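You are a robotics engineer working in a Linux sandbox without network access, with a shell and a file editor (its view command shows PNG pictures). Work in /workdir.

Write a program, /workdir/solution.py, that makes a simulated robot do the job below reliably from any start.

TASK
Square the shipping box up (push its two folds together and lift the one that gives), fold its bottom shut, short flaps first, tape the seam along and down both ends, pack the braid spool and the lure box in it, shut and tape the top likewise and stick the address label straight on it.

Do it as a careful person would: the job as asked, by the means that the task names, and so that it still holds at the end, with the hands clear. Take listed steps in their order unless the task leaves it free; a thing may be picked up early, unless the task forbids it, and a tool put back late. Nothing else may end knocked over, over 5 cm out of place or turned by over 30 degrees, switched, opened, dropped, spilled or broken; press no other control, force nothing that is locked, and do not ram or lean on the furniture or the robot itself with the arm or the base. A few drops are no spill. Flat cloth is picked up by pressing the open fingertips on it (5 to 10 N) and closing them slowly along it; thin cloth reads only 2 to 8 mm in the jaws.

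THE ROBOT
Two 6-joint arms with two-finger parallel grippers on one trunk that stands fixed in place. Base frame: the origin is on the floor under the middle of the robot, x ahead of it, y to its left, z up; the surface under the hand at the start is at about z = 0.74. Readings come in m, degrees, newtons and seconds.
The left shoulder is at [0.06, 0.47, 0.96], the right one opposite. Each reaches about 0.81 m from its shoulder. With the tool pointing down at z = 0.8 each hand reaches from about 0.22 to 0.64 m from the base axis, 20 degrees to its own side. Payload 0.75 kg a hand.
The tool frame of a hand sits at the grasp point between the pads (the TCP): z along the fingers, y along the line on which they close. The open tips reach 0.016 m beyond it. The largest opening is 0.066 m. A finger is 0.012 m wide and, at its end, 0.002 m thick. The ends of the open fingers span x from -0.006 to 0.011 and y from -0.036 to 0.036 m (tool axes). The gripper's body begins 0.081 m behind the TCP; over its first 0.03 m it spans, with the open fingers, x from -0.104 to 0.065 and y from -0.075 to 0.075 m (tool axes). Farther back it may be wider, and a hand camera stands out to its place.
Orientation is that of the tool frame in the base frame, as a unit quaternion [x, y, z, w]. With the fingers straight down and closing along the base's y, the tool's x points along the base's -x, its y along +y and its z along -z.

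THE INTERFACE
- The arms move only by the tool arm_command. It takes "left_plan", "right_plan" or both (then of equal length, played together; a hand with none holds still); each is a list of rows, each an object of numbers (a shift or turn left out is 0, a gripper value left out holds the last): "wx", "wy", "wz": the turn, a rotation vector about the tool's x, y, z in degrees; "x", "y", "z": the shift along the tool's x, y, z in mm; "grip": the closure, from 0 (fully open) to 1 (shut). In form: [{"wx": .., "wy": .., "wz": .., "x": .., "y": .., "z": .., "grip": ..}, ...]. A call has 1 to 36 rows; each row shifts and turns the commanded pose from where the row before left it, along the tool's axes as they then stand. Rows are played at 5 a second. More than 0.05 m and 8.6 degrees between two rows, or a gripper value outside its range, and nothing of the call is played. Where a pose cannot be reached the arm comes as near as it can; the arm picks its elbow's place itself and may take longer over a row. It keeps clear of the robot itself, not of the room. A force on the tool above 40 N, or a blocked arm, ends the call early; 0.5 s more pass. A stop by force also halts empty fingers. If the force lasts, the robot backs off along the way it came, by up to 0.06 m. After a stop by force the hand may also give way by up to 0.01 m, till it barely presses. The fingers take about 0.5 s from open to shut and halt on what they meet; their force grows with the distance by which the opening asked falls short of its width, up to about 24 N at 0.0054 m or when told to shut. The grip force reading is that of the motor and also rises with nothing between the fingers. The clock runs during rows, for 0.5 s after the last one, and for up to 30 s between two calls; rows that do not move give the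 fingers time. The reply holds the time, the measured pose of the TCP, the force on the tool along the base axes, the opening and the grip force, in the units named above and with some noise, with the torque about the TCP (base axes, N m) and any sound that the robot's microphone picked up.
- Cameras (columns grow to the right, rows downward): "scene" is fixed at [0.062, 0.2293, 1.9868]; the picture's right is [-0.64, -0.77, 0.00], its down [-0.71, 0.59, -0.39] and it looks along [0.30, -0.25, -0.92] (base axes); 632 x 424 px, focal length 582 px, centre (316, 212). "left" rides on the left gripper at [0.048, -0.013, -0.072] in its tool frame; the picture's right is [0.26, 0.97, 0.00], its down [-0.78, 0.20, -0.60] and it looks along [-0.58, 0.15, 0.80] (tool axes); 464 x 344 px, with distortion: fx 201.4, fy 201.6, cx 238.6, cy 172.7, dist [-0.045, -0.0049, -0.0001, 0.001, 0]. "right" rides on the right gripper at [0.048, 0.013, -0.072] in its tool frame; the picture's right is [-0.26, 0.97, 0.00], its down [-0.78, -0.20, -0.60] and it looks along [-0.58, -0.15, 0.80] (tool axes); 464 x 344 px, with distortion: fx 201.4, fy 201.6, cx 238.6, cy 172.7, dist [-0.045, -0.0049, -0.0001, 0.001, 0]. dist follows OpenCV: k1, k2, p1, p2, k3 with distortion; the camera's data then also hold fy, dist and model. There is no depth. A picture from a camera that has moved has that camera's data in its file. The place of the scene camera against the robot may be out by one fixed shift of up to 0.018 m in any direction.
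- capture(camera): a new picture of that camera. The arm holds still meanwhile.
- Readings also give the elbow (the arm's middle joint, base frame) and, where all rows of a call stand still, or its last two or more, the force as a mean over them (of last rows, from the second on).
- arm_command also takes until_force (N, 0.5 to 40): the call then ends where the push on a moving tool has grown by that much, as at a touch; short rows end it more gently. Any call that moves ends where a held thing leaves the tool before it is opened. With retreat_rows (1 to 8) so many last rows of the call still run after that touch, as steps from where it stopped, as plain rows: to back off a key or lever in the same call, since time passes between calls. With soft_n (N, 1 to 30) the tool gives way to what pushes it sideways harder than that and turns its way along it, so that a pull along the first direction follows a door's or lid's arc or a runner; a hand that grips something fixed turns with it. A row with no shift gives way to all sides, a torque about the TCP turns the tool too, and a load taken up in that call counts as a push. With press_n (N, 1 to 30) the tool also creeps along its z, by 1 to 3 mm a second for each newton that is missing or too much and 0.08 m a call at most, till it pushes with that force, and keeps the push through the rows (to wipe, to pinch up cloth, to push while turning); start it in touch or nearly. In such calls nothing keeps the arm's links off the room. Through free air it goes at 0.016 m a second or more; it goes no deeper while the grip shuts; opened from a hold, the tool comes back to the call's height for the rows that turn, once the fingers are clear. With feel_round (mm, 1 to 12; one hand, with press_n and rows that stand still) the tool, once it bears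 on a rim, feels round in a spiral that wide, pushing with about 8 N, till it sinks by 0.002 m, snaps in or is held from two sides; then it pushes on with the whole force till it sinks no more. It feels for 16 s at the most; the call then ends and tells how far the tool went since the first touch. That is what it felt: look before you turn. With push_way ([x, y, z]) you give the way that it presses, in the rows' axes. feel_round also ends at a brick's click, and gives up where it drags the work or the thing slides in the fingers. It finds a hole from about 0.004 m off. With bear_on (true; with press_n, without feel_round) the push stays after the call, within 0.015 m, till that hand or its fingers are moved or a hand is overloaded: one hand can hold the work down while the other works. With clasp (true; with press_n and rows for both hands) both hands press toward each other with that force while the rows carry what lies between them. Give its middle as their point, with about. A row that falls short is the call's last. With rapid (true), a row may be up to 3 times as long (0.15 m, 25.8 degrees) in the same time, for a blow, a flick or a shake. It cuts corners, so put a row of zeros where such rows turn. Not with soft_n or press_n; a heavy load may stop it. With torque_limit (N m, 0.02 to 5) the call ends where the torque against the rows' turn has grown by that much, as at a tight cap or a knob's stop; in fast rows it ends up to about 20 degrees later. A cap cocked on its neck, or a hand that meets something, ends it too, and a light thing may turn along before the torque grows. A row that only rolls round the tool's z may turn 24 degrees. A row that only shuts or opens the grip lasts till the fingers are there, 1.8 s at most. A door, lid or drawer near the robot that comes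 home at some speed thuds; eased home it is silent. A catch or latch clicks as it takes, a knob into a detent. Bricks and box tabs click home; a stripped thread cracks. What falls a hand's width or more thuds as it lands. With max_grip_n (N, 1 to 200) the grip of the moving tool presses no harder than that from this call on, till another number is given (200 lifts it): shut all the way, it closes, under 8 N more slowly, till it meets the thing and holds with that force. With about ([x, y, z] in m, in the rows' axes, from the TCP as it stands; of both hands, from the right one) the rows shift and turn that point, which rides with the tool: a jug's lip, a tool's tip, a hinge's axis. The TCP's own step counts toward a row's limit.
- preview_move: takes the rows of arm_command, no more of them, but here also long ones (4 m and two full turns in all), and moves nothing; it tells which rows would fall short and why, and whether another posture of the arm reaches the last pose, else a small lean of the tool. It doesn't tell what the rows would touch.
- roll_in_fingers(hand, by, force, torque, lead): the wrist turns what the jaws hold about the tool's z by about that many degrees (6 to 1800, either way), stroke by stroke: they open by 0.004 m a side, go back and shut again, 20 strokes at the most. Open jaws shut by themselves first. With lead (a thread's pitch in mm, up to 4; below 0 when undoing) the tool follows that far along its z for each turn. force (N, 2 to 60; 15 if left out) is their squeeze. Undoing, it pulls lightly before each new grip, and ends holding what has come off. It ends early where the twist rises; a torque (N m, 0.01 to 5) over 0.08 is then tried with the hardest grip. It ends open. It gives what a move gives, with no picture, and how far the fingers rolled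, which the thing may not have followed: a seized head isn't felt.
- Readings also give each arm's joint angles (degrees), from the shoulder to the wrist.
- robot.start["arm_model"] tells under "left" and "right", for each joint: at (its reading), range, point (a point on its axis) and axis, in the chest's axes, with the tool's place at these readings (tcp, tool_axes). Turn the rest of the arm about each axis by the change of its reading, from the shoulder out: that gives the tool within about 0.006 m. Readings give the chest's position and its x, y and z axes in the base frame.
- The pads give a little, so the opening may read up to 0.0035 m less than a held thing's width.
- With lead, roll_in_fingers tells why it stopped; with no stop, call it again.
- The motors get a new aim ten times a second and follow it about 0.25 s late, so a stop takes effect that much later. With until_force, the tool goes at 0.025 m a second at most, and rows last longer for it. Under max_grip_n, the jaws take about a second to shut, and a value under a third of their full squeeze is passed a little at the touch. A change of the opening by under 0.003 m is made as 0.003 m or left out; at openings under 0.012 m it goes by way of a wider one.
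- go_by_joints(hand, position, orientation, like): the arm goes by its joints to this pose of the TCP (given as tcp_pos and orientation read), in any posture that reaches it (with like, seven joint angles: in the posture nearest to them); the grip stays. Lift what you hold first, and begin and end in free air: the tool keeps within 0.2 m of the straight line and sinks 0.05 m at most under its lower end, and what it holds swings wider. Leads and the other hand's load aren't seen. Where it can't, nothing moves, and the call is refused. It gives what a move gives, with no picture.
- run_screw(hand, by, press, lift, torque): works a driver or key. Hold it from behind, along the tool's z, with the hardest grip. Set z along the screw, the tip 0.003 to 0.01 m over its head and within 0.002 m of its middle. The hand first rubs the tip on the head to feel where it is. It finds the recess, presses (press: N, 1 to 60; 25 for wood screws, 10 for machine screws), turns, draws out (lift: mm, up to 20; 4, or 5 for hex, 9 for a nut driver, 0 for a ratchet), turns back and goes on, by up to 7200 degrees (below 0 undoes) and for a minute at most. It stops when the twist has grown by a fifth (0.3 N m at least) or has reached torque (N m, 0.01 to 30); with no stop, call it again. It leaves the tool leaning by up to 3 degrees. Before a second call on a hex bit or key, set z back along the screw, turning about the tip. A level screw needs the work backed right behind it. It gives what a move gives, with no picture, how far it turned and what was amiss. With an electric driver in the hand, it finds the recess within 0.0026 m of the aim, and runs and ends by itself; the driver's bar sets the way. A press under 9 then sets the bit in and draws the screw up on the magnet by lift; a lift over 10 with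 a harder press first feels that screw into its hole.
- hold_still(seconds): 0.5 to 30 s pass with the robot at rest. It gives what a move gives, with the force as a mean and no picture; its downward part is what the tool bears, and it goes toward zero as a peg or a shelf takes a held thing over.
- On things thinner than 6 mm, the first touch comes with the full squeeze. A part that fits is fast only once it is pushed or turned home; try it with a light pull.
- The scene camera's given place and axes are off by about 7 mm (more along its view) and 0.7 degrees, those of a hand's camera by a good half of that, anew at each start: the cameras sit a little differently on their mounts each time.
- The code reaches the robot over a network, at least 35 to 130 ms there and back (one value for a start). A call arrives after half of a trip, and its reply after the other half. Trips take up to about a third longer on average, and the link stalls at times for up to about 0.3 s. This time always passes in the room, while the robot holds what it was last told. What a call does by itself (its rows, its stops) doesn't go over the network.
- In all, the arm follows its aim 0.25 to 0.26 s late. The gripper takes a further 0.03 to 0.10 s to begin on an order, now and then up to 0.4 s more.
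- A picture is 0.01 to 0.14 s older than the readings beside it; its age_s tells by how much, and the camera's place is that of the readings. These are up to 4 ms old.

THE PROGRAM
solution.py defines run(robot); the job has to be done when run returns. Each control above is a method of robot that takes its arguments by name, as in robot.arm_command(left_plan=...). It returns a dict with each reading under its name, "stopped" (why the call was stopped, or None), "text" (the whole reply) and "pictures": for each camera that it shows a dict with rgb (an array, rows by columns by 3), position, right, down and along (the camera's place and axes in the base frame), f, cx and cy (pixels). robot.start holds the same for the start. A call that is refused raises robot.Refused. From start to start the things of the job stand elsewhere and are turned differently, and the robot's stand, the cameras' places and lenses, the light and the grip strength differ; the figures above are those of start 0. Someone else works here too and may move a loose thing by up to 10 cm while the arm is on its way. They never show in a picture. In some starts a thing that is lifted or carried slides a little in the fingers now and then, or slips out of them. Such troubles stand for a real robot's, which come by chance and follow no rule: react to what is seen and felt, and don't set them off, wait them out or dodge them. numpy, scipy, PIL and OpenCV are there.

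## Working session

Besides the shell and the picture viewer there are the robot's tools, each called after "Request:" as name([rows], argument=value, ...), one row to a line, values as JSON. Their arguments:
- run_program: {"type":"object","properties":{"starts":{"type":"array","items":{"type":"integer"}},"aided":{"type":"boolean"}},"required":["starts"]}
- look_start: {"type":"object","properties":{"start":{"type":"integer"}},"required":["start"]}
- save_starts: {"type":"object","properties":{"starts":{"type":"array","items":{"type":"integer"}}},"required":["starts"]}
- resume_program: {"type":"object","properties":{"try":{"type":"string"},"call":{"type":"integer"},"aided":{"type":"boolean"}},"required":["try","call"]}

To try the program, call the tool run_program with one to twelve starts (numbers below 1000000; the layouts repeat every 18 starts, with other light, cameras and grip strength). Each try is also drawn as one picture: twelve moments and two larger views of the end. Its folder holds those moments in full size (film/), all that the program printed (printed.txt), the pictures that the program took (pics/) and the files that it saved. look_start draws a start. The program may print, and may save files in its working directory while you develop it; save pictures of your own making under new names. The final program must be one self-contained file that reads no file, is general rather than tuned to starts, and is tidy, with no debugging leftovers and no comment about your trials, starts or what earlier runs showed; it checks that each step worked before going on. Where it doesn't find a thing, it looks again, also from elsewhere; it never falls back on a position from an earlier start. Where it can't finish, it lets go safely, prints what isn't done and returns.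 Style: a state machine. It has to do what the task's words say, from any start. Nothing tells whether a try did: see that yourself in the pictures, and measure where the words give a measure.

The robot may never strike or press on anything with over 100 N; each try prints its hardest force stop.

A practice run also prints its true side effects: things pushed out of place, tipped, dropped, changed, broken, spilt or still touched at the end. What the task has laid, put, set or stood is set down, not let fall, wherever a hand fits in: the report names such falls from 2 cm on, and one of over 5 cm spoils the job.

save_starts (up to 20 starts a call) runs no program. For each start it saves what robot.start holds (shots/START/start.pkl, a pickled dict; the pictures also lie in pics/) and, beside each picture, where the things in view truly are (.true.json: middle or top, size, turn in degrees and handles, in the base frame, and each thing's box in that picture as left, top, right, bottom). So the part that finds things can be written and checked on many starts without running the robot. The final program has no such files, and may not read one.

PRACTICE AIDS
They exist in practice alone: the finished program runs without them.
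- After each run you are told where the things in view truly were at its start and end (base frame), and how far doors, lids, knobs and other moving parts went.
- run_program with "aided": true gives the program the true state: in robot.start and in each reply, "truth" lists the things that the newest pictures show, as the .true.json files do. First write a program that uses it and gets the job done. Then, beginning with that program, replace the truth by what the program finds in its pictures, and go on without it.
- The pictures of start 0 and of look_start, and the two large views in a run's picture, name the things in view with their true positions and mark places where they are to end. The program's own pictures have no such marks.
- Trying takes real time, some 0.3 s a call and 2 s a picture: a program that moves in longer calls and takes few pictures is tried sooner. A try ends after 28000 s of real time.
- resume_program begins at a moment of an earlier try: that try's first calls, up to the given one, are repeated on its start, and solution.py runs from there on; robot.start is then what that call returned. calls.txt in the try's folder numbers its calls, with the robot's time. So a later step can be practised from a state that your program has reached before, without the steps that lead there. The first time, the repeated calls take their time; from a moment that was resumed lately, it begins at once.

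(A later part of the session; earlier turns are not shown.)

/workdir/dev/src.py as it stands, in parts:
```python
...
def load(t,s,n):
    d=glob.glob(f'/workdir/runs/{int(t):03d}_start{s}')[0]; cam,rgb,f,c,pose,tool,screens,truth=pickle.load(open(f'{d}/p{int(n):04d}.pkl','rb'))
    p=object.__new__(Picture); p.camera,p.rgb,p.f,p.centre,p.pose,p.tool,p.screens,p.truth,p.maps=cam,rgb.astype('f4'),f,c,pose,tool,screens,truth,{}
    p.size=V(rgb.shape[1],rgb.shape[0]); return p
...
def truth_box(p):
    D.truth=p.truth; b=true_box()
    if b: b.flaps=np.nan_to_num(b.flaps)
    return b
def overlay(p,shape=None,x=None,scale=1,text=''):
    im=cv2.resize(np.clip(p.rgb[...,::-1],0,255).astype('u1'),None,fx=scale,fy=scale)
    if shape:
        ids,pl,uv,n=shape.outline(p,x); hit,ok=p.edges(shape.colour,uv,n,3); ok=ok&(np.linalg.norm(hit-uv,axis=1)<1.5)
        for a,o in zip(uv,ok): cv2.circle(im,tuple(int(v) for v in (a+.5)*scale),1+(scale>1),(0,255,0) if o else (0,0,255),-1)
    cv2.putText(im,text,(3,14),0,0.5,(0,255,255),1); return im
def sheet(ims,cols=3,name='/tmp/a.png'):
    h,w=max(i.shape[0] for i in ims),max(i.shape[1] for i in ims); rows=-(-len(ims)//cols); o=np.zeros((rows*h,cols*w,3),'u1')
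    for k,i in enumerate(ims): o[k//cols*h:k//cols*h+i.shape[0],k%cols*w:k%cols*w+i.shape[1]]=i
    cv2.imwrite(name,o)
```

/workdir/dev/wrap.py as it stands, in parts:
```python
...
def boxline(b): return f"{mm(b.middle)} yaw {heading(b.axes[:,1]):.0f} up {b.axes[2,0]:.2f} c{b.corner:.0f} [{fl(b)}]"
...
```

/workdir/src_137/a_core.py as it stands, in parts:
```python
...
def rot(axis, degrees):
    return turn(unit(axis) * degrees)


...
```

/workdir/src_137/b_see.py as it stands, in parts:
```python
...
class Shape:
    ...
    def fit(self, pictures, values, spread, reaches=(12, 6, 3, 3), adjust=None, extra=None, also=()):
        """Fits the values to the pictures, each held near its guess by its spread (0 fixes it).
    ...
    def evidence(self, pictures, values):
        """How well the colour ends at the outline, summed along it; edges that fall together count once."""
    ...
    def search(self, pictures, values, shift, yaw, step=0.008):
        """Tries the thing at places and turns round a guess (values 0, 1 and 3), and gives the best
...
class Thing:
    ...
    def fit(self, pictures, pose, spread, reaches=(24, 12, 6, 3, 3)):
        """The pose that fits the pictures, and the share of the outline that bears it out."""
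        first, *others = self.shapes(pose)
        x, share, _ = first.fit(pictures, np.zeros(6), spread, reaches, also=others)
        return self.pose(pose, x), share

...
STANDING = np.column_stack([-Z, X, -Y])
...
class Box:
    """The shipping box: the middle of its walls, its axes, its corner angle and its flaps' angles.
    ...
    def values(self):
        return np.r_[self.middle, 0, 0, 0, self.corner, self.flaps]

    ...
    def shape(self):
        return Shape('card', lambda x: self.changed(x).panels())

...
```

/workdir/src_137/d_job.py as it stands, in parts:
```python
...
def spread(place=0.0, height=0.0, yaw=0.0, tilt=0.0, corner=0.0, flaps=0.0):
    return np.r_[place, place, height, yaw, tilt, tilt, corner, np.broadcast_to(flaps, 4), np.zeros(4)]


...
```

```bash
cd /workdir; sed -n 1,330p src/b_see.py
```

```text
# ------------------------------------------------------------------------------------ vision

class Picture:
    """An undistorted, white-balanced picture with its camera's pose and maps of its colours."""

    def __init__(self, camera, data, tint=None):
        self.camera, self.f, self.centre = camera, float(data['f']), V(data['cx'], data['cy'])
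        rgb = np.asarray(data['rgb'])
        if data.get('dist') is not None:
            def lens(fy):
                return np.array([[self.f, 0, data['cx']], [0, fy, data['cy']], [0, 0, 1]])
            rgb = cv2.undistort(rgb, lens(data.get('fy', self.f)), np.array(data['dist'], float), None, lens(self.f))
        self.size = V(rgb.shape[1], rgb.shape[0])
        u, _, vt = np.linalg.svd(np.column_stack([data['right'], data['down'], data['along']]))
        self.pose = np.array(data['position'], float), u @ vt
        smooth = cv2.GaussianBlur(rgb.astype('f4'), (0, 0), 0.7)
        self.tint = self.grey_tint(smooth) if tint is None else tint
        self.rgb = smooth * self.tint
        self.screens, self.maps = None, {}

    @staticmethod
    def grey_tint(rgb):
        pixels = rgb[::2, ::2].reshape(-1, 3)
        pixels = pixels[(pixels.min(1) > 50) & (pixels.max(1) < 245)]
        casts, cast = np.log(pixels[:, [0, 2]] / pixels[:, [1]]), np.zeros(2)
        for radius in (0.22, 0.12, 0.06):
            near = np.linalg.norm(casts - cast, axis=1) < radius
            if near.any():
                cast = np.median(casts[near], 0)
        return np.exp(-V(cast[0], 0, cast[1])).astype('f4')

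    def colour(self, name):
        """How much each pixel is of a colour, from 0 to 1."""
        if name not in self.maps:
            r, g, b = cv2.split(self.rgb)
            warm, red = (r - b) / (r + b + 14), (r - g) / (r + g + 14)
            self.maps[name] = np.clip({
                'warm': lambda: warm,
                'card': lambda: warm / 0.2 * (r > g),
                'orange': lambda: np.minimum((red - 0.08) / 0.1, (g - b) / (np.abs(r - b) + 10) * 8 - 0.5),
                'tape': lambda: np.minimum((warm - 0.27) / 0.2, (g - b) / (np.abs(r - b) + 10) * 8 - 1),
                'red': lambda: np.minimum(red / 0.25, 2 - (g - b) / (np.abs(r - b) + 10) * 7),
                'white': lambda: np.minimum(np.minimum(b, r) / 200, 1.15 - warm / 0.18),
            }[name](), 0, 1).astype('f4')
        return self.maps[name]

    def sample(self, image, pixels):
        flat = np.nan_to_num(pixels).reshape(-1, 2).astype('f4')
        flat = np.pad(flat, ((0, -len(flat) % 1024), (0, 0))).reshape(-1, 1024, 2)
        if not len(flat):
            return np.zeros(pixels.shape[:-1] + image.shape[2:])
        values = cv2.remap(image, flat, None, cv2.INTER_LINEAR, borderMode=cv2.BORDER_REPLICATE)
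        return values.reshape(-1, *image.shape[2:])[:pixels.size // 2].reshape(pixels.shape[:-1] + image.shape[2:])

    def depth(self, points):
        return (points - self.pose[0]) @ self.pose[1][:, 2]

    def project(self, points):
        local = (points - self.pose[0]) @ self.pose[1]
        return self.centre + self.f * local[..., :2] / np.maximum(local[..., 2:], 1e-3)

    def inside(self, pixels):
        return ((pixels > 4) & (pixels < self.size - 5)).all(-1)

    def hits(self, pixels, solids):
        """The depth of the nearest block behind each pixel, inf where there is none."""
        middles, axes, halves = solids
        rays = np.column_stack([(pixels - self.centre) / self.f, np.ones(len(pixels))]) @ self.pose[1].T
        start = np.einsum('bi,bij->bj', self.pose[0] - middles, axes)[:, None]
        way = rays @ axes
        way = np.where(np.abs(way) < 1e-9, 1e-9, way)
        t0, t1 = (-halves[:, None] - start) / way, (halves[:, None] - start) / way
        near, far = np.minimum(t0, t1).max(2), np.maximum(t0, t1).min(2)
        return np.where((near <= far) & (far > 0), near, np.inf).min(0)

    def shows(self, points):
        """Which points lie in the picture and are not hidden by the robot."""
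        pixels, depth = self.project(points), self.depth(points)
        return self.inside(pixels) & (depth > 0.03) & (self.hits(pixels, self.screens) > depth - 0.002)

    def hidden(self):
        """A map of the pixels that the robot covers."""
        if 'hidden' not in self.maps:
            columns, rows = np.meshgrid(np.arange(3, self.size[0], 6), np.arange(3, self.size[1], 6))
            covered = np.isfinite(self.hits(np.column_stack([columns.ravel(), rows.ravel()]), self.screens))
            self.maps['hidden'] = cv2.resize(covered.reshape(rows.shape).astype('f4'), self.rgb.shape[1::-1])
        return self.maps['hidden']

    def edges(self, colour, pixels, normals, reach):
        """Where the colour ends along each normal, and whether it ends there clearly."""
        offsets = np.arange(-reach - 3, reach + 3.1, 0.5)
        values = self.sample(self.colour(colour), pixels[:, None] + offsets[:, None] * normals[:, None])
        total = np.cumsum(np.pad(values, ((0, 0), (1, 0))), 1)
        drop = (2 * total[:, 6:-6] - total[:, :-12] - total[:, 12:]) / 6
        offsets = offsets[5:-6] + 0.25
        rows = np.arange(len(pixels))
        best = np.clip(np.argmax(drop - 0.25 * (offsets / reach) ** 2, 1), 1, len(offsets) - 2)
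        before, peak, after = (drop[rows, best + k] for k in (-1, 0, 1))
        fine = np.clip(0.5 * (before - after) / np.minimum(before - 2 * peak + after, -1e-6), -1, 1)
        return pixels + (offsets[best] + 0.5 * fine)[:, None] * normals, peak > 0.3


class Shape:
    """A thing of one colour. `build` makes its blocks from a vector of values; of the blocks
    named in `discs` only the ellipse in their x-y plane counts."""

    def __init__(self, colour, build, discs=(), pitch=0.012):
        self.colour, self.build, self.discs, self.pitch = colour, build, discs, pitch

    def edge_points(self, solids):
        """Points on all edges: the block of each, its place in that block and the edge's direction."""
        ids, places, ways = [], [], []
        for i, half in enumerate(solids[2]):
            if i in self.discs:
                angles = np.linspace(0, 2 * math.pi, 32, endpoint=False)
                ring = np.column_stack([np.cos(angles), np.sin(angles), 0 * angles])
                found = [(ring * half, np.cross(Z, ring))]
            else:
                found = []
                for axis, s1, s2 in itertools.product(np.flatnonzero(half > 0.005), (-1, 1), (-1, 1)):
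                    t = np.linspace(-1, 1, int(2 * half[axis] / self.pitch) + 3)[1:-1]
                    place = np.roll(np.column_stack([t, 0 * t + s1, 0 * t + s2]), axis, 1)
                    found.append((place * half, np.tile(np.eye(3)[axis], (len(t), 1))))
            for place, way in found:
                ids += [i] * len(place)
                places.append(place)
                ways.append(way)
        return np.array(ids), np.vstack(places), np.vstack(ways)

    @staticmethod
    def points(solids, ids, places):
        return solids[0][ids] + np.einsum('nij,nj->ni', solids[1][ids], places)

    def outline(self, picture, values, whole=False):
        """The points of the outline that a picture shows (or all), with their pixels and outward normals."""
        solids = self.build(values)
        ids, places, ways = self.edge_points(solids)
        points = self.points(solids, ids, places)
        keep = picture.depth(points) > 0.05 if whole else picture.shows(points)
        ids, places, ways = ids[keep], places[keep], ways[keep]
        pixels = picture.project(self.points(solids, ids, places))
        along = picture.project(self.points(solids, ids, places + 1e-4 * ways)) - pixels
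        normals = along[:, ::-1] * V(1, -1) / (np.linalg.norm(along, axis=1, keepdims=True) + 1e-12)
        round_ = np.isin(ids, self.discs)
        inward = picture.project(self.points(solids, ids, places * 0.9)) - pixels
        flat = tuple(np.delete(column, self.discs, 0) for column in solids)

        def free(distance):
            if not len(flat[0]):
                return np.ones(len(ids), bool)
            return np.isinf(picture.hits(pixels + distance * normals, flat))
        ahead, behind = free(0.05), free(-0.05)
        normals[np.where(round_, (inward * normals).sum(1) > 0, behind)] *= -1
        keep = free(2) & free(5) & (round_ | ((ahead != behind) & ~free(-2) & ~free(-4)))
        return ids[keep], places[keep], pixels[keep], normals[keep]

    def fit(self, pictures, values, spread, reaches=(12, 6, 3, 3), adjust=None, extra=None, also=()):
        """Fits the values to the pictures, each held near its guess by its spread (0 fixes it).

        `adjust` sets the pictures' poses from the values, `extra` adds residuals in pixels, and
        `also` names shapes of other colours that share the values.
        Gives the values, the share of the outline that lies on an edge, and the values' spreads.
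        """
        guess, spread = np.array(values, float), np.array(spread, float)
        free, z = np.flatnonzero(spread), np.zeros(np.count_nonzero(spread))

        def unpack(z):
            x = guess.copy()
            x[free] += z * spread[free]
            if adjust:
                adjust(x)
            return x

        def residuals(z):
            x = unpack(z)
            solids = {shape: shape.build(x) for shape in (self, *also)}
            parts = [((picture.project(self.points(solids[shape], ids, places)) - found) * normals).sum(1)
                     for shape, picture, ids, places, found, normals in matches]
            return np.concatenate(parts + ([extra(x)] if extra else []))

        for reach in reaches:
            x, matches, total = unpack(z), [], 0
            for shape, picture in itertools.product((self, *also), pictures):
                ids, places, pixels, normals = shape.outline(picture, x)
                found, clear = picture.edges(shape.colour, pixels, normals, reach)
                matches.append((shape, picture, ids[clear], places[clear], found[clear], normals[clear]))
                total += len(ids)
            r = residuals(z)
            J = np.column_stack([(residuals(z + 1e-3 * e) - r) / 1e-3 for e in np.eye(len(z))])
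            z0 = z
            for _ in range(5):
                now = r + J @ (z - z0)
                weights = 1 / (1 + (now / (reach / 4)) ** 2) / (0.6 + reach / 8) ** 2
                information = J.T @ (J * weights[:, None]) + np.eye(len(z))
                z = z - np.linalg.solve(information, J.T @ (weights * now) + z)
        share = np.count_nonzero(np.abs(residuals(z)) < 1.5) / max(total, 20)
        left = np.zeros(len(guess))
        left[free] = spread[free] * np.sqrt(np.diag(np.linalg.inv(information)))
        return unpack(z), share, left

    def evidence(self, pictures, values):
        """How well the colour ends at the outline, summed along it; edges that fall together count once."""
        total = 0
        for picture in pictures:
            _, _, pixels, normals = self.outline(picture, values)
            inner, outer = (picture.sample(picture.colour(self.colour), pixels + k * normals) for k in (-4, 4))
            crowd = (np.linalg.norm(pixels[:, None] - pixels, axis=2) < 4).sum(1)
            total += ((inner - outer - 0.35) / crowd).sum()
        return total

    def search(self, pictures, values, shift, yaw, step=0.008):
        """Tries the thing at places and turns round a guess (values 0, 1 and 3), and gives the best
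        one with the contrast across its outline."""
        values = np.array(values, float)
        grid = np.arange(-shift, shift + 1e-6, step)
        moves = np.array([(dx, dy, 0) for dx in grid for dy in grid])
        best = -1, values
        for turned in np.arange(-yaw, yaw + 1e-6, 5):
            x = values.copy()
            x[3] += turned
            score, count = np.zeros(len(moves)), np.zeros(len(moves))
            for picture in pictures:
                ids, places, _, normals = self.outline(picture, x, whole=True)
                some = slice(None, None, len(ids) // 60 + 1)
                points = self.points(self.build(x), ids[some], places[some]) + moves[:, None]
                pixels = picture.project(points)
                across = normals[some] * (0.75 * step * picture.f / np.maximum(picture.depth(points), 0.05))[..., None]
                seen = picture.inside(pixels) & (picture.sample(picture.hidden(), pixels) < 0.5)
                colour = picture.colour(self.colour)
                drop = picture.sample(colour, pixels - across) - picture.sample(colour, pixels + across)
                score += (drop * seen).sum(1)
                count += seen.sum(1)
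            score /= np.maximum(count, 0.7 * count.max() + 10)
            if score.max() > best[0]:
                x[:2] += moves[score.argmax(), :2]
                best = score.max(), x
        return best[1], best[0]


class Thing:
    """A rigid thing, given as parts of one colour each: (colour, blocks, which of them are discs)."""

    def __init__(self, *parts):
        self.parts = parts

    @staticmethod
    def pose(base, x):
        return base[0] + base[1] @ x[:3], base[1] @ turn(Z * x[3]) @ turn((x[4], x[5], 0))

    def shapes(self, base):
        return [Shape(colour, lambda x, slabs=slabs: blocks(slabs, *self.pose(base, x)), discs, 0.006)
                for colour, slabs, discs in self.parts]

    def fit(self, pictures, pose, spread, reaches=(24, 12, 6, 3, 3)):
        """The pose that fits the pictures, and the share of the outline that bears it out."""
        first, *others = self.shapes(pose)
        x, share, _ = first.fit(pictures, np.zeros(6), spread, reaches, also=others)
        return self.pose(pose, x), share

    def refit(self, pictures, pose):
        return self.fit(pictures, pose, (0.01, 0.01, 0, 5, 0, 0))

    def find(self, pictures, middle, shift, yaw):
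        """Seeks the thing as it lies, round a place and within so many degrees."""
        origin = np.zeros(3), np.eye(3)
        x, contrast = self.shapes(origin)[0].search(pictures, np.r_[middle, 0, 0, 0], shift, yaw,
                                                    0.008 if yaw else 0.005)
        pose, share = self.refit(pictures, self.pose(origin, x))
        return pose, share * min(contrast / 0.35, 1)


def prism(middle, radius, half_height, n):
    """Blocks that together make a cylinder."""
    return [(middle, rot(Z, angle), V(radius * cosd(60 / n), radius * sind(90 / n), half_height))
            for angle in np.arange(n) * 180 / n]


def disc(middle, radius):
    return middle, np.eye(3), V(radius, radius, 0)


# The tape gun's frame sits in its handle where that is gripped: x to the nose, z up as it lies.
ROLLER, NOSE = V(0.19, -0.034, 0.003), V(0.195, 0, -0.029)
HANDLE = slab(-0.107, 0.021, -0.011, 0.011, -0.014, 0.014)
GUN = Thing(('red', [HANDLE, disc(V(0.082, 0.027, 0.027), 0.036)], (1,)),
            ('tape', prism(V(0.082, 0.027, 0.003), 0.053, 0.024, 12) + prism(ROLLER, 0.014, 0.024, 4)
             + [(V(0.1525, 0.006, 0.003), rot(Z, -60.7), V(0.056, 0.0005, 0.024))], ()))
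LURE = Thing(('orange', [slab(-0.065, 0.065, -0.0225, 0.0225, 0, 0.035)], ()))
LURE_ON_SIDE = Thing(('orange', [slab(-0.065, 0.065, -0.0175, 0.0175, 0, 0.045)], ()))
SPOOL = Thing(('white', [disc(0.04 * Z, 0.022)], (0,)))
LABEL = Thing(('white', [slab(-0.057, 0.057, -0.038, 0.038, -0.0001, 0.0001)], ()))

# Each thing is sought round a place, within a distance and a turn, and hands keep clear of its bulk.
REGION = {GUN: (V(0.43, -0.49, 0.769), 0.22, 50), LURE: (V(0.38, 0.16, TABLE), 0.25, 90),
          SPOOL: (V(0.38, 0.16, TABLE), 0.25, 0), LABEL: (V(0.57, 0.15, 0.815), 0.2, 40)}
BULK = {GUN: [block for _, slabs, _ in GUN.parts for block in slabs], LURE: LURE.parts[0][1],
        SPOOL: [slab(-0.028, 0.028, -0.028, 0.028, 0, 0.04)],
        LABEL: [slab(-0.057, 0, -0.038, 0.038, -0.03, 0), slab(-0.034, 0.085, -0.06, 0.06, -0.075, 0)]}


def obstacles(pictures, *things):
    """Groups of blocks round those of the things that the pictures show."""
    found = {thing: thing.find(pictures, *REGION[thing]) for thing in things}
    return [blocks(BULK[thing], *pose) for thing, (pose, share) in found.items() if share > 0.4]


def upturned_gun(hand_view, scene):
    """The pose of the gun's handle, if the red hub of the roll shows on the wrong side of that."""
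    (p, G), share = Thing(('red', [HANDLE], ())).find([hand_view, scene], REGION[GUN][0], 0.28, 60)
    usual, wrong = scene.sample(scene.colour('red'),
                                scene.project(p + V((0.082, 0.04, 0.027), (0.082, -0.048, 0.027)) @ G.T))
    return (p, G) if share > 0.5 and wrong > usual + 0.5 else None


FLAT = np.eye(3)
STANDING = np.column_stack([-Z, X, -Y])
FRONT, FAR, BACK, NEAR = range(4)


class Box:
    """The shipping box: the middle of its walls, its axes, its corner angle and its flaps' angles.

    The first four flaps are those of the end that is worked on. Its x runs from that end to the
    other, its y along the front wall, its z toward the back wall.
    """

    def __init__(self, middle, axes, corner=90.0, flaps=np.zeros(8)):
        self.middle, self.axes, self.corner, self.flaps = np.array(middle, float), axes, corner, np.array(flaps, float)
```

```bash
cd /workdir; sed -n 330,483p src/b_see.py; cat dev/mk.py; ls dev; ls runs/137_start235 | head -20
```

```text
        self.middle, self.axes, self.corner, self.flaps = np.array(middle, float), axes, corner, np.array(flaps, float)

    def values(self):
        return np.r_[self.middle, 0, 0, 0, self.corner, self.flaps]

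    def changed(self, x):
        box = Box(x[:3], turn((x[4], x[5], 0)) @ rot(Z, x[3]) @ self.axes, x[6], x[7:15])
        box.middle[2] += self.axes[2] @ (box.side() - self.side()) / 2
        return box

    def opened(self, corner):
        """The box with another corner angle and its front wall where it is."""
        box = self.moved(self.middle, corner=corner)
        box.middle += self.on_front(0, 0) - box.on_front(0, 0)
        return box

    def moved(self, middle, axes=None, corner=None):
        return Box(middle, self.axes if axes is None else axes, corner or self.corner, self.flaps)

    def toward(self, other, part):
        middle, axes = blend((self.middle, self.axes), (other.middle, other.axes), part)
        return self.moved(middle, axes, self.corner + (other.corner - self.corner) * part)

    def way_to(self, other, shift=0.012, angle=3.0):
        n = max(steps_between((self.middle, self.axes), (other.middle, other.axes), shift, angle),
                math.ceil(abs(other.corner - self.corner) / angle))
        return [self.toward(other, k / n) for k in range(1, n + 1)]

    def near(self, other, shift, angle):
        return steps_between((self.middle, self.axes), (other.middle, other.axes), shift, angle) == 1

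    def shape(self):
        return Shape('card', lambda x: self.changed(x).panels())

    def side(self):
        """From the front wall to the back wall, in the box's axes."""
        return 0.17 * V(0, -cosd(self.corner), sind(self.corner))

    def panels(self):
        a, d = V(0, -0.12, 0) - self.side() / 2, V(0, 0.12, 0) - self.side() / 2
        ring, slabs = [a, d, -a, -d, a], []
        for wall in range(4):
            length = (0.24, 0.17)[wall % 2]
            along = (ring[wall + 1] - ring[wall]) / length
            inward = V(0, -along[2], along[1])
            middle = (ring[wall] + ring[wall + 1]) / 2 - 0.002 * inward
            slabs.append((middle, np.array([X, along, inward]).T, (0.0505, length / 2, 0.002)))
            for end, up in ((0, -X), (4, X)):
                c, s = cosd(self.flaps[end + wall]), sind(self.flaps[end + wall])
                out = c * up + s * inward
                slabs.append((middle + (0.051, 0.047)[wall % 2] * up + 0.0425 * out,
                              np.array([out, along, c * inward - s * up]).T, (0.0425, length / 2 - 0.003, 0.002)))
        return blocks(slabs, self.middle, self.axes)

    def yaw(self):
        return heading(self.axes[:, 1])

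    def rim(self):
        """Of the standing box: the middle of its upper rim, and axes along the seam, to the front and up."""
        return self.middle + 0.051 * Z, rot(Z, self.yaw())

    def on_front(self, x, y, z=0.0):
        """A point from the middle of the front wall's inner face."""
        return self.middle + self.axes @ (V(x, y, z) - self.side() / 2)

    def on_back(self, x, y, z=0.0):
        """A point from the middle of the back wall's inner face."""
        return self.middle + self.axes @ (V(x, y, z) + self.side() / 2)


def tape_shown(pictures, rim, along, down):
    """Whether a picture shows tape at a place on the seam, or so far down an end of the box."""
    m, S = rim
    points = m + np.array([(along, across, 0.002 - down) for across in (-0.05, -0.008, 0.008, 0.05)]) @ S.T
    outward = S[:, 0] * np.sign(along) if down else Z
    for picture in pictures:
        ray = picture.pose[0] - points[1]
        if picture.f * (ray @ outward) / (ray @ ray) > 150 and picture.shows(points).all():
            warm = picture.sample(picture.colour('warm'), picture.project(points))
            if warm[1:3].mean() - warm[::3].max() > 0.1 and warm.min() > 0.08:
                return True
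    return False


class Eyes:
    """Takes pictures and gives them their true poses."""

    ARM_SPREAD = V(1, 0.5, 0.5, 3, 3, 3, 0.004, 0.004, 0.003, 0.005, 0.005, 0.005, 0.3, 0.3, 0.3)
    SCENE_SPREAD = V(0.012, 0.012, 0.015, 0.7, 0.7, 0.7)
    FINGERTIPS = np.array([(0.0065, -0.033, 0.016), (0.0065, 0.033, 0.016)])

    def __init__(self, body):
        self.body, self.tints = body, {}
        self.errors = {'scene': np.zeros(6), 'left': np.zeros(15), 'right': np.zeros(15)}

    def take(self, *cameras):
        pictures = []
        for camera in cameras:
            picture = Picture(camera, self.body.call('capture', camera=camera)['pictures'][camera],
                              self.tints.get(camera))
            self.tints[camera], picture.given = picture.tint, picture.pose
            if camera in HANDS:
                p, R = self.body.read_pose(camera)
                picture.q = self.body.read_joints(camera)
                picture.given = R.T @ (picture.pose[0] - p), R.T @ picture.pose[1]
            picture.screens = self.body.outline(camera)
            self.place(picture, self.errors[camera])
            pictures.append(picture)
        return pictures

    @staticmethod
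    def place(picture, error):
        """Sets a picture's pose by its camera's errors; for a hand's camera those of its arm come first."""
        p, R = picture.given[0] + error[-6:-3], turn(error[-3:]) @ picture.given[1]
        if picture.camera in HANDS:
            tcp, tool = fk(picture.camera, picture.q + error[:6])[:2]
            picture.tool = tcp + error[6:9], tool
            p, R = picture.tool[0] + tool @ p, tool @ R
        picture.pose = p, R

    def fingertips(self, pictures):
        """The pixels of the two open fingertips, which stay dark in all pictures of a hand's camera."""
        first = pictures[0]
        light = np.percentile([picture.rgb.max(2) for picture in pictures], 80, axis=0)
        pixels = []
        for side, (u, v) in zip((1, -1), first.project(first.tool[0] + self.FINGERTIPS @ first.tool[1].T).astype(int)):
            window = cv2.resize(light[v - 30:v + 30, u - 30:u + 30], None, fx=4, fy=4)
            rows, columns = np.nonzero(window < 0.5 * (np.percentile(window, 5) + np.percentile(window, 80)))
            tip = np.argmax(side * columns - 1.2 * rows)
            pixels.append((u - 30.4 + columns[tip] / 4, v - 30.4 + rows[tip] / 4))
        return np.array(pixels)

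    def calibrate(self, pictures, box):
        """Fits the errors of both arms and all cameras, and the flat box, to pictures of that box."""
        parts = {'scene': slice(15, 21), 'left': slice(21, 36), 'right': slice(36, 51)}
        own = {hand: [picture for picture in pictures if picture.camera == hand] for hand in HANDS}
        tips = {hand: self.fingertips(own[hand]) for hand in HANDS}

        def adjust(x):
            for picture in pictures:
                self.place(picture, x[parts[picture.camera]])

        def tip_residuals(_):
            views = [own[hand][0] for hand in HANDS]
            return np.tile([view.project(view.tool[0] + self.FINGERTIPS @ view.tool[1].T) - tips[view.camera]
                            for view in views], 6).ravel()

        spread = np.r_[0.02, 0.02, 0, 3, np.zeros(11), self.SCENE_SPREAD, self.ARM_SPREAD, self.ARM_SPREAD]
        x, share, _ = box.shape().fit(pictures, np.r_[box.values(), np.zeros(36)], spread, (32, 24, 16, 8, 4, 3, 3),
                                      adjust, tip_residuals)
        self.errors = {camera: x[part] for camera, part in parts.items()}
        for hand, arm in self.body.arms.items():
            arm.zero, arm.base = self.errors[hand][:6], self.errors[hand][6:9]
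        return box.changed(x), share
import sys,glob,pickle
# mk.py [final] [stop=state[:end]] [from=try:start:state[:end[:nth]]] [as=state]
src=''.join(open(f).read() for f in sorted(glob.glob('/workdir/src/[a-z]_*.py')))
A=dict((a.split('=')+[''])[:2] for a in sys.argv[1:])
if 'final' not in A:
    st=(A.get('stop','')+':0').split(':'); res=None
    if 'from' in A:
        t,s,state,*more=A['from'].split(':'); d=glob.glob(f'/workdir/runs/{int(t):03d}_start{s}')[0]; H=pickle.load(open(d+'/hist.pkl','rb'))
        ns=[n for n,(k,p) in H.items() if k==state and pickle.loads(p)[2]['end']==int((more+[0])[0])]; n=ns[int(more[1]) if len(more)>1 else 0]
        res=(n,H[n][1],A.get('as')); print(d.split('/')[-1],n)
    src+=open('/workdir/dev/wrap.py').read()+f'\nSTOP={(st[0],int(st[1]))!r}\nRESUME={res!r}\n'
    if 'x' in A: src+=open('/workdir/dev/'+A['x']).read()
compile(src,'s','exec'); open('/workdir/solution.py','w').write(src)
G
H
L
P
P2
Q
R
S
T
W
b.py
cal1.py
cal2.py
chk.py
crop.py
ct.py
e1.py
e2.py
e3.py
e4.py
e5.py
ed.py
ev.py
ev2.py
f1.py
f2.py
f3.py
f4.py
f5.py
fe.py
fitlag.py
fw.py
g1.py
g2.py
g3.py
g4.py
g5.py
gun2.py
hg.py
inhand.py
lab.py
label.py
lay.pkl
layouts.py
lf.py
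lib.py
lib0.py
lib1.py
lure.py
mk.py
mont.py
once.py
pack.py
pick.py
pk.py
plan.py
psi.py
push.py
rect.py
seam.py
see.py
shares.py
sized.py
src.py
t.py
t2.py
t3.py
t4.py
t5.py
t6.py
t7.py
tab.py
tp.py
turn.py
util.py
v.py
wh.py
wrap.py
x.py
x1.py
x2.py
x3.py
x_again.py
x_drop.py
x_f.py
x_probe.py
z.py
calls.txt
film
film.png
hist.pkl
log.txt
p0004.pkl
p0006.pkl
p0009.pkl
p0011.pkl
p0013.pkl
p0015.pkl
p0017.pkl
p0019.pkl
p0021.pkl
p0024.pkl
p0026.pkl
p0028.pkl
p0031.pkl
p0033.pkl
p0035.pkl
```

```bash
cd /workdir; cat dev/wrap.py; cat dev/src.py; cat dev/v.py; cat dev/pk.py; ls runs/137_start235 | grep 'p01[34]'
```

```text
# ======== development wrapper
import pickle,time
np.set_printoptions(suppress=True,linewidth=200)
LOG=open('log.txt','w')
def log(*a): print(*a,file=LOG,flush=True)
class D: n=0; truth=[]; job=None; hist={}; pics=[]; cpu=0
def mm(v): return ' '.join(str(int(round(x*1000))) for x in v)
def thing(name): return next((t for t in D.truth or [] if t['name']==name),None)
def true_box():
    T=D.truth or []
    W={t['name'].split()[2]:t for t in T if t['name'].startswith('shipping box') and t['name'].endswith('wall') and 'axis' in t}
    F={t['name'].split()[2]+t['name'].split()[3][0]:t for t in T if t['name'].startswith('shipping box') and t['name'].endswith('flap')}
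    if not W or not F: return None
    k,w=next(iter(W.items())); x=-unit(w['axis']); al=w['now'] if k!='back' else 180-w['now']; fl=np.full(8,np.nan); out=[]
    for name,t in F.items():
        ax=unit(t['axis']); ax=unit(ax-x*(ax@x)); side=name[:-1]; s=1 if name[-1]=='b' else -1; tdir=ax*s
        fl[(0 if s>0 else 4)+('front','left','back','right').index(side)]=t['now']
        y={'front':tdir,'back':-tdir,'left':rot(x,-(180-al))@tdir,'right':rot(x,al)@tdir}[side]
        B=np.column_stack([x,y,np.cross(x,y)]); d=V(0,-cosd(al),sind(al))*0.17; n=V(0,sind(al),cosd(al))*0.002
        m={'front':V(0,0,-.002),'back':d+V(0,0,0.002),'left':V(0,.12,0)+d/2+n,'right':V(0,-.12,0)+d/2-n}[side]
        out.append((V(*t['pivot'])-B@(m-d/2+V(-s*(0.051 if side in('front','back') else 0.047),0,0)),B))
    u,_,vt=np.linalg.svd(sum(o[1] for o in out))
    b=Box(np.mean([o[0] for o in out],0),u@vt,al,fl)
    return Box(b.middle,b.axes@rot(Z,180),180-al,fl[[4,7,6,5,0,3,2,1]]) if b.axes[2,0]>0.5 else b
def fl(b): return ' '.join('?' if np.isnan(v) else f'{v:.0f}' for v in b.flaps)
def boxline(b): return f"{mm(b.middle)} yaw {heading(b.axes[:,1]):.0f} up {b.axes[2,0]:.2f} c{b.corner:.0f} [{fl(b)}]"
def true_gun(tool,shift=0):
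    t=thing('red tape gun')
    if not t: return None
    P,R=tool; c=V(*t['centre'])+shift; h=V(*t['handles'][0])+shift; gy=-R[:,1]; d=c-h; gx=unit(d-gy*(d@gy)); gz=np.cross(gx,gy)
    de=math.degrees(math.atan2(d@gy,d@gx))-10.4; G=rot(gz,de)@np.column_stack([gx,gy,gz])
    return c+G@V(-0.05,-0.017,0),G,math.degrees(math.atan2(gx@R[:,0],gx@R[:,2])),de
_call=Body.call; D.was=''
def call(self,name,**kw):
    r=_call(self,name,**kw); D.n+=1
    if 'truth' in r: D.truth=r['truth']
    if name=='capture': log(f"#{D.n} cap {kw['camera']}"); return r
    hands=[h for h in HANDS if h+'_plan' in kw or kw.get('hand')==h]
    o=f"#{D.n} t{r['t']:.0f}"
    for h in hands: o+=f" |{h[0]} {mm(self.pose(h)[0])} e {mm(self.lag(h))} F {' '.join(f'{v:.0f}' for v in r[h+'_ft_force'])} w{self.opening(h)*1000:.1f} g{r[h+'_grip_force']:.0f}"
    if 'right' in hands and 0.015<self.opening('right')<0.03 and thing('red tape gun'):
        tool=self.pose('right'); g=true_gun(tool,getattr(D.job,'dev_shift',0)); o+=f" GUN {mm(tool[1].T@(g[0]-tool[0]))} psi {g[2]:.0f} de {g[3]:.0f}"
        b=true_box()
        if b and g[0][2]>0.9:
            m=b.middle+0.051*Z+getattr(D.job,'dev_shift',0); S=rot(Z,wrap(heading(b.axes[:,1])+35,180)-35); gx=S.T@g[1][:,0]
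            o+=f" Q {mm(S.T@(g[0]+g[1]@V(0.19,-0.033,0.003)-m))} tilt {math.degrees(math.atan2(gx[0],-gx[2])):.0f} off {math.degrees(math.asin(gx[1])):.0f}"
    for h,(a,b) in D.worst.items():
        if a<8: o+=f" SING{h[0]} {a:.0f}"
        if b<3: o+=f" LIM{h[0]} {b:.0f}"
    D.worst={}
    b=true_box(); now=boxline(b) if b else ''
    if D.job and D.job.state in('pick_item','place_item','pick_label','lay_label','press_label','make_room','turn_over'):
        for k in (['address label'] if 'label' in D.job.state else ['braid spool','lure box']):
            t=thing(k); v=t and f" {k[:1].upper()} {mm(t['centre'])} y{t['yaw']:.0f} t{t['tilt']:.0f}"
            if v and v!=D.__dict__.get(k): o+=v; setattr(D,k,v)
    if now!=D.was: o+=' || '+now
    D.was=now; log(o)
    extra=[l for l in r['text'].split('\n') if not l.startswith(('t:','left_','right_','chest','left joints','right joints','stops so far','stopped in'))]
    if extra or r['stopped']: log('    !!',str(r['stopped'])[:150],str(extra)[:260])
    return r
Body.call=call
_aim=Arm.aim; D.worst={}
def aim(self,pose):
    r=_aim(self,pose); a,b=D.worst.get(self.hand,(99,99)); D.worst[self.hand]=min(a,self.q[4]),min(b,margin(self.hand,pose)); return r
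Arm.aim=aim
_take=Eyes.take
def take(self,*cams):
    ps=_take(self,*cams)
    for p in ps: pickle.dump((p.camera,np.clip(p.rgb,0,255).astype('u1'),p.f,p.centre,p.pose,getattr(p,'tool',None),p.screens,D.truth),open(f'p{D.n-len(ps)+1+ps.index(p):04d}.pkl','wb'))
    return ps
Eyes.take=take
_fit=Shape.fit
def fit(self,pictures,values,spread,*a,**k):
    r=_fit(self,pictures,values,spread,*a,**k); log(f"      fit {self.colour} share {r[1]:.2f}"); return r
Shape.fit=fit
_see=Job.see_box
def see(self,*a,**k):
    b=_see(self,*a,**k); t=true_box()
    if t and not hasattr(self,'dev_shift'): self.dev_shift=(b.middle-t.middle)*V(1,1,0)
    log('      seen',boxline(b),*(('ERR',mm(b.middle-t.middle),turn_of(b.axes@t.axes.T).round(1),f'c{b.corner-t.corner:.0f}') if t else ())); return b
Job.see_box=see
_roller=Job.see_roller
def roller(self,*a):
    r=_roller(self,*a); log('      roller',mm(r),'held',mm(self.held[0]),round(math.degrees(math.acos(self.held[1][2,0]))),'aside',round(self.aside*1000)); return r
Job.see_roller=roller
_tfit=Thing.refit
def tfit(self,*a):
    r=_tfit(self,*a); log('      thing',mm(r[0][0]),round(heading(r[0][1][:,0]))); return r
Thing.refit=tfit
_gas=Job.gripped_as_seen
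def gas(self,hand,thing,pose):
    f=thing.fit; o=[]
    def g(*a):
        r=f(*a); o.append(f"{(r[0][0]-pose[0])@pose[1][:,0]*1000:.0f}/{r[1]:.2f}"); return r
    thing.fit=g; r=_gas(self,hand,thing,pose); del thing.fit; log('      GAS',hand,*o,r); return r
Job.gripped_as_seen=gas
_ts=tape_shown
def tape_shown(p,rim,a,d):
    r=_ts(p,rim,a,d)
    if not r: log('      TAPE missing',round(a*1000),round(d*1000),r)
    return r
_step=Job.step
def step(self,state):
    robot=self.body.robot; last=self.body.last; self.body.robot=None; self.body.last=None
    D.hist[D.n]=(state,pickle.dumps(Job.__dict__ and flatten(self))); self.body.robot=robot; self.body.last=last; pickle.dump(D.hist,open('hist.pkl','wb'))
    log(f"== {state} end {self.end} at call {D.n} cpu {time.process_time():.0f}")
    if state==STOP[0] and self.end==STOP[1]: return None
    r=_step(self,state)
    if r=='recover': log('   TROUBLE in',state)
    if state=='survey':
        for k,e in self.eyes.errors.items(): log('   ',k,(e*np.where(np.abs(Eyes.ARM_SPREAD[-len(e):])<0.1,1000,1)).round(1))
    return r
Job.step=step
def flatten(o):
    if type(o).__name__ in('Job','Body','Eyes','Arm','Box','Gun'): return ('@',type(o).__name__,{k:flatten(v) for k,v in o.__dict__.items() if not(isinstance(o,Eyes) and k=='body') and k not in('seen','pictures')})
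    if isinstance(o,Item): return ('@item',(list(ITEMS)+sum(FALLEN.values(),[])).index(o))
    if isinstance(o,dict): return {k:flatten(v) for k,v in o.items()}
    return o
def restore(o,into=None):
    if isinstance(o,tuple) and len(o)==3 and isinstance(o[0],str) and o[0]=='@':
        x=into if into is not None else object.__new__(globals()[o[1]])
        for k,v in o[2].items():
            if k not in('robot','last'): setattr(x,k,restore(v,getattr(x,k,None) if k in('body','eyes') else None))
        return x
    if isinstance(o,tuple) and o and isinstance(o[0],str) and o[0]=='@item': return (list(ITEMS)+sum(FALLEN.values(),[]))[o[1]]
    if isinstance(o,dict): return {k:restore(v) for k,v in o.items()}
    return o
def run(robot):
    D.truth=robot.start.get('truth')
    if RESUME:
        D.n=RESUME[0]
        if 'left_tcp_pos' not in robot.start: robot.start=robot.hold_still(seconds=0.5); D.n+=1
    job=D.job=Job(robot)
    if RESUME:
        job.dev_shift=V(-0.006,0.001,0)
        restore(pickle.loads(RESUME[1]),job); job.visits[job.state,job.end+job.packed]-=1; job.state=RESUME[2] or job.state
    try: job.run()
    except Exception as e:
        import traceback; log(traceback.format_exc()); print('EXC',repr(e)[:200])
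import glob,pickle,time,sys,json
exec(''.join(open(f).read() for f in sorted(glob.glob('/workdir/src/[a-z]_*.py'))))
np.set_printoptions(suppress=True,linewidth=200)
class Fake:
    """replays one reading and picture"""
    def __init__(s,rd): s.start=rd
    def capture(s,camera): return dict(s.rd,text='',pictures={camera:s.pic})
def replay(data,body=None,eyes=None):
    f=Fake(data[0][2]); body=body or Body(f); body.robot=f; eyes=eyes or Eyes(body); pics=[]
    for cam,p,rd,*_ in data: f.rd,f.pic=rd,p; pics+=eyes.take(cam)
    return body,eyes,pics
def show(pic,shape,x,name,scale=1,reach=3):
    im=cv2.resize(np.clip(pic.rgb[...,::-1],0,255).astype('u1'),None,fx=scale,fy=scale)
    ids,pl,uv,n=shape.outline(pic,x); hit,ok=pic.edges(shape.colour,uv,n,reach); ok=ok&(np.linalg.norm(hit-uv,axis=1)<1.5)
    for a,o in zip(uv,ok): cv2.circle(im,tuple(int(v) for v in (a+.5)*scale),1+(scale>1),(0,255,0) if o else (0,0,255),-1)
    cv2.imwrite(name,im)
def load(t,s,n):
    d=glob.glob(f'/workdir/runs/{int(t):03d}_start{s}')[0]; cam,rgb,f,c,pose,tool,screens,truth=pickle.load(open(f'{d}/p{int(n):04d}.pkl','rb'))
    p=object.__new__(Picture); p.camera,p.rgb,p.f,p.centre,p.pose,p.tool,p.screens,p.truth,p.maps=cam,rgb.astype('f4'),f,c,pose,tool,screens,truth,{}
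    p.size=V(rgb.shape[1],rgb.shape[0]); return p
def numbers(t,s): return sorted(int(f[-8:-4]) for f in glob.glob(f'/workdir/runs/{int(t):03d}_start{s}/p[0-9]*.pkl'))
_w=open('/workdir/dev/wrap.py').read(); exec(_w[_w.index('class D:'):_w.index('_call=Body.call')])
def truth_box(p):
    D.truth=p.truth; b=true_box()
    if b: b.flaps=np.nan_to_num(b.flaps)
    return b
def overlay(p,shape=None,x=None,scale=1,text=''):
    im=cv2.resize(np.clip(p.rgb[...,::-1],0,255).astype('u1'),None,fx=scale,fy=scale)
    if shape:
        ids,pl,uv,n=shape.outline(p,x); hit,ok=p.edges(shape.colour,uv,n,3); ok=ok&(np.linalg.norm(hit-uv,axis=1)<1.5)
        for a,o in zip(uv,ok): cv2.circle(im,tuple(int(v) for v in (a+.5)*scale),1+(scale>1),(0,255,0) if o else (0,0,255),-1)
    cv2.putText(im,text,(3,14),0,0.5,(0,255,255),1); return im
def sheet(ims,cols=3,name='/tmp/a.png'):
    h,w=max(i.shape[0] for i in ims),max(i.shape[1] for i in ims); rows=-(-len(ims)//cols); o=np.zeros((rows*h,cols*w,3),'u1')
    for k,i in enumerate(ims): o[k//cols*h:k//cols*h+i.shape[0],k%cols*w:k%cols*w+i.shape[1]]=i
    cv2.imwrite(name,o)
from src import *
# v.py try start n n n [b] [c3] [s1.0]
a=sys.argv[3:]; o={x[0]:x[1:] for x in a if x[0].isalpha()}; N=numbers(*sys.argv[1:3]); ns=[]
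for x in a:
    if x[0]=='-': ns+=N[int(x):]
    elif ':' in x: lo,hi=map(int,x.split(':')); ns+=[n for n in N if lo<=n<=hi]
    elif x[0].isdigit(): ns.append(int(x))
ims=[]
for n in ns:
    p=load(*sys.argv[1:3],n); b=truth_box(p) if 'b' in o else None; s=float(o.get('s',1))*(0.78 if p.camera=='scene' else 1)
    if 'k' in o and p.camera[0] not in o['k']: continue
    ims.append(overlay(p,b and b.shape(),b and b.values(),s,f'{n} {p.camera}'))
sheet(ims,int(o.get('c',3)))
from src import *
TRUNK=slab(-0.2,0.19,-0.3,0.3,0,0.838)
def pose(p,R,item,turned,leaning,tilt):
    toward = rot(Z, turned) @ R[:, 0]
    return at(p - item.offset * toward + 0.015 * Z, rot(toward,tilt)@facing(toward, leaning))
P=pose(V(.247,.198,.74),rot(Z,90),ITEMS[0],0,25,0); print(P[0], clearance(shifted(P,0.01*Z),blocks([TRUNK])),clearance(P,blocks([TRUNK])))
box=Box(PACK_PLACE,STANDING,90,[0]*4+[90]*4)
for s in range(18):
    T={}
    for f in glob.glob(f'/workdir/shots/{s}/pics/*.true.json'):
        for t in json.load(open(f))['things']: T[t['name']]=t
    def fr(n,z): return V(*T[n]['centre'][:2],z),rot(Z,T[n]['yaw']+90*(n!='lure box'))
    o=f'{s:2d}'
    for item in ITEMS:
        p,R=fr(item.name,TABLE)
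        sol=[blocks([TRUNK]),blocks([slab(-0.057, 0, -0.038, 0.038, -0.03, 0), slab(-0.034, 0.085, -0.06, 0.06, -0.075, 0)], *fr('address label',LABEL_Z))]
        if item.thing is LURE: sol.append(blocks([slab(-0.028, 0.028, -0.028, 0.028, 0, 0.04)], fr('braid spool',TABLE)[0]))
        old=joined(tuple(c[::3] for c in box.panels()),*sol[1:]); new=joined(box.panels(),*sol)
        t0=roomiest(range(0,360,item.symmetry),lambda t:pose(p,R,item,t,25,0),old)
        def room(c):
            P=pose(p,R,item,*c); lim=min(margin('left',P),margin('left',shifted(P,.15*Z)))
            return min(1000*clearance(P,new),2*lim,14)+0.05*lim-0.3*(c[1]-25+abs(c[2]))
        c=max(itertools.product(range(0,360,item.symmetry),(25,32,39),(0,7,-7,14,-14)),key=room)
        for cc in((t0,25,0),c):
            P=pose(p,R,item,*cc); o+=f" | {wrap(heading(R[:,0])+cc[0]):4.0f} {cc[1]} {cc[2]:3d} c{1000*clearance(P,new):3.0f} m{margin('left',P):3.0f}"
    print(o)
p0137.pkl
p0138.pkl
p0139.pkl
p0141.pkl
p0143.pkl
p0144.pkl
p0145.pkl
p0147.pkl
p0149.pkl
```

```bash
cd /workdir/dev; cat > /tmp/m1.py <<'E'
import sys; sys.path.insert(0,'/workdir/dev')
from src import *
p=load(137,235,141)
b=Box((0.396,-0.112,0.876),rot(Z,-37)@STANDING,88,[1,0,-5,0,0,0,0,0])
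sh=b.shape(); ims=[overlay(p,sh,b.values(),2,'guess')[200:750,300:1000]]
for reaches in ((20,12,6,3,3),(4,3,3)):
    x,share,_=sh.fit([p],b.values(),spread(place=0.01,yaw=3),reaches); print(reaches,x[:4],share,sh.evidence([p],x))
    ims.append(overlay(p,sh,x,2,str(reaches))[200:750,300:1000])
s,c=sh.search([p],b.values(),0.13,40); x,share,_=sh.fit([p],s,spread(place=0.01,yaw=3)); print(s[:4],c,x[:4],share)
sheet(ims[:2],2)
E
python3 /tmp/m1.py
```

```text
(20, 12, 6, 3, 3) [ 0.40127549 -0.08446107  0.876      -0.75130772] 0.8135593220338984 24.656973222891487
(4, 3, 3) [ 0.39156839 -0.12152706  0.876      -3.16138911] 0.4642857142857143 0.45710509022076923
[ 0.402 -0.082  0.876  0.   ] 0.6067077318827312 [ 0.40135857 -0.08419199  0.876      -0.75525879] 0.8135593220338984
```

View /tmp/a.png

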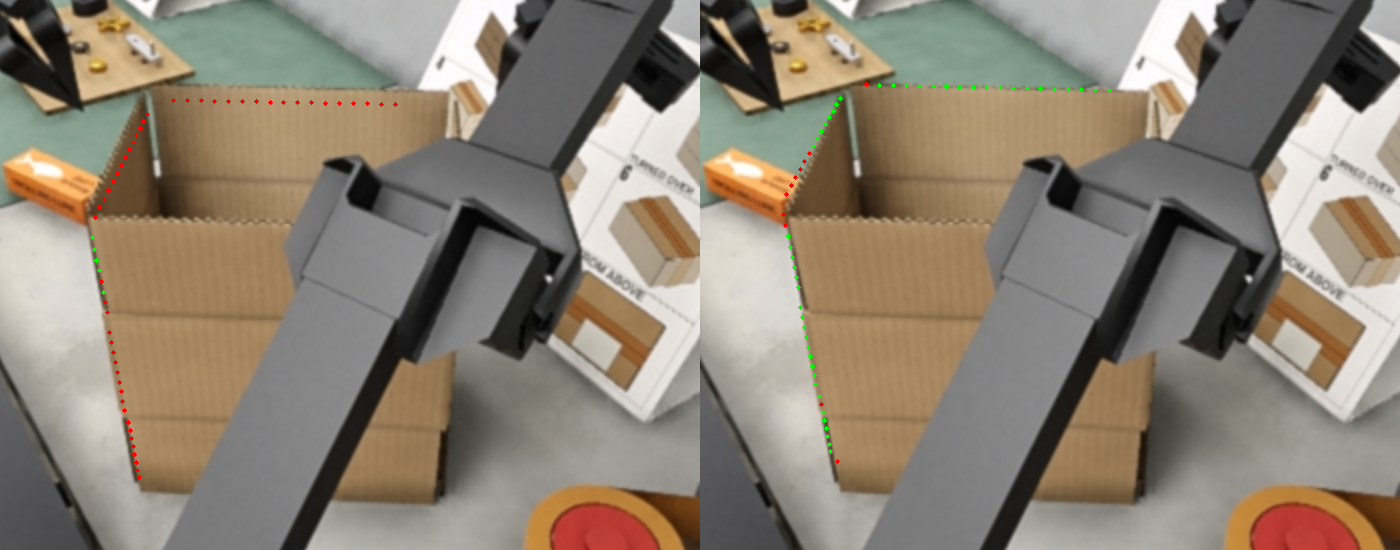

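```bash
cd /workdir/dev; grep -A4 -m1 'scene \[' ../runs/137_start235/log.txt; grep 'seen' ../runs/137_start235/log.txt | head -12; cat > /tmp/m1.py <<'E'
import sys; sys.path.insert(0,'/workdir/dev')
from src import *
b=Box((0.396,-0.112,0.876),rot(Z,-37)@STANDING,88,[1,0,-5,0,0,0,0,0]); sh=b.shape(); ims=[]
for n in (137,141):
    p=load(137,235,n); t=truth_box(p); print(boxline(t))
    ims.append(overlay(p,sh,b.values(),2,str(n))[200:750,300:1000])
    x,share,_=sh.fit([p],b.values(),spread(place=0.01,yaw=3),(20,12,6,3,3)); print(x[:4],share)
sheet(ims[:2],2)
E
python3 /tmp/m1.py
```

```text
    scene [-1.9  1.5  9.5  0.3  0.5 -1. ]
    left [-1.9  0.7 -1.4  3.7 -1.5 -1.8 -4.8  1.5 -2.6  0.5  4.3 -5.6  0.1 -0.1  0.1]
    right [-0.6 -0.4 -0.   1.6  1.7 -0.1  4.6 -1.6 -1.2 -3.2  3.9  1.4  0.3  0.   0. ]
== place_blank end 0 at call 44 cpu 5
#45 t114 |l 360 242 1016 e 0 -1 -1 F -5 3 -2 w65.9 g0 || 360 -92 747 yaw 74 up 0.00 c2 [0 0 ? ? 0 0 ? ?]
      seen 362 -93 747 yaw 73 up 0.00 c2 [0 0 0 0 0 0 0 0] ERR 2 -1 0 [-0.1  0.  -0.6] c0
      seen 362 -93 747 yaw 73 up 0.00 c2 [0 0 0 0 0 0 0 0] ERR 2 -1 0 [-0.1  0.  -0.6] c0
      seen 401 -102 747 yaw 83 up 0.00 c2 [0 0 0 0 0 0 0 0] ERR 2 -1 0 [-0.1  0.   0.1] c0
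      seen 403 -102 747 yaw 83 up 0.00 c2 [0 0 0 0 0 0 0 0] ERR 3 -1 0 [-0.1  0.   0.1] c0
      seen 439 -165 796 yaw 97 up 0.00 c37 [0 0 0 0 0 0 0 0] ERR 1 -2 1 [ 0.   0.  -0.4] c1
      seen 394 -106 913 yaw -0 up -0.99 c50 [0 0 0 0 0 0 0 0] ERR 0 -2 4 [-0.2 -0.4 -0.1] c-1
      seen 396 -112 876 yaw -37 up -1.00 c88 [1 0 -5 0 0 0 0 0] ERR 3 -1 0 [ 0.   0.  -0.3] c-1
      seen 401 -85 876 yaw -38 up -1.00 c88 [1 0 -5 0 0 0 0 0] ERR 8 27 0 [ 0.   0.  -1.5] c-1
      seen 396 -112 876 yaw -36 up -1.00 c88 [-0 -0 -5 -2 0 0 0 0] ERR 3 0 0 [ 0.   0.  -0.1] c-1
      seen 401 -87 876 yaw -39 up -1.00 c88 [-0 -0 -5 -2 0 0 0 0] ERR 8 25 0 [ 0.   0.  -2.4] c-1
      seen 396 -112 876 yaw -36 up -1.00 c88 [-0 -0 -5 -2 0 0 0 0] ERR 3 0 0 [ 0.   0.  -0.1] c-1
      seen 401 -87 876 yaw -39 up -1.00 c88 [-0 -0 -5 -2 0 0 0 0] ERR 8 25 0 [ 0.   0.  -2.4] c-1
393 -112 876 yaw -36 up -1.00 c90 [-1 0 -5 0 1 -1 0 1]
[ 0.39836943 -0.11139832  0.876       0.1696898 ] 0.7611940298507462
393 -112 876 yaw -36 up -1.00 c90 [-1 0 -5 0 1 -1 0 1]
[ 0.40127549 -0.08446107  0.876      -0.75130772] 0.8135593220338984
```

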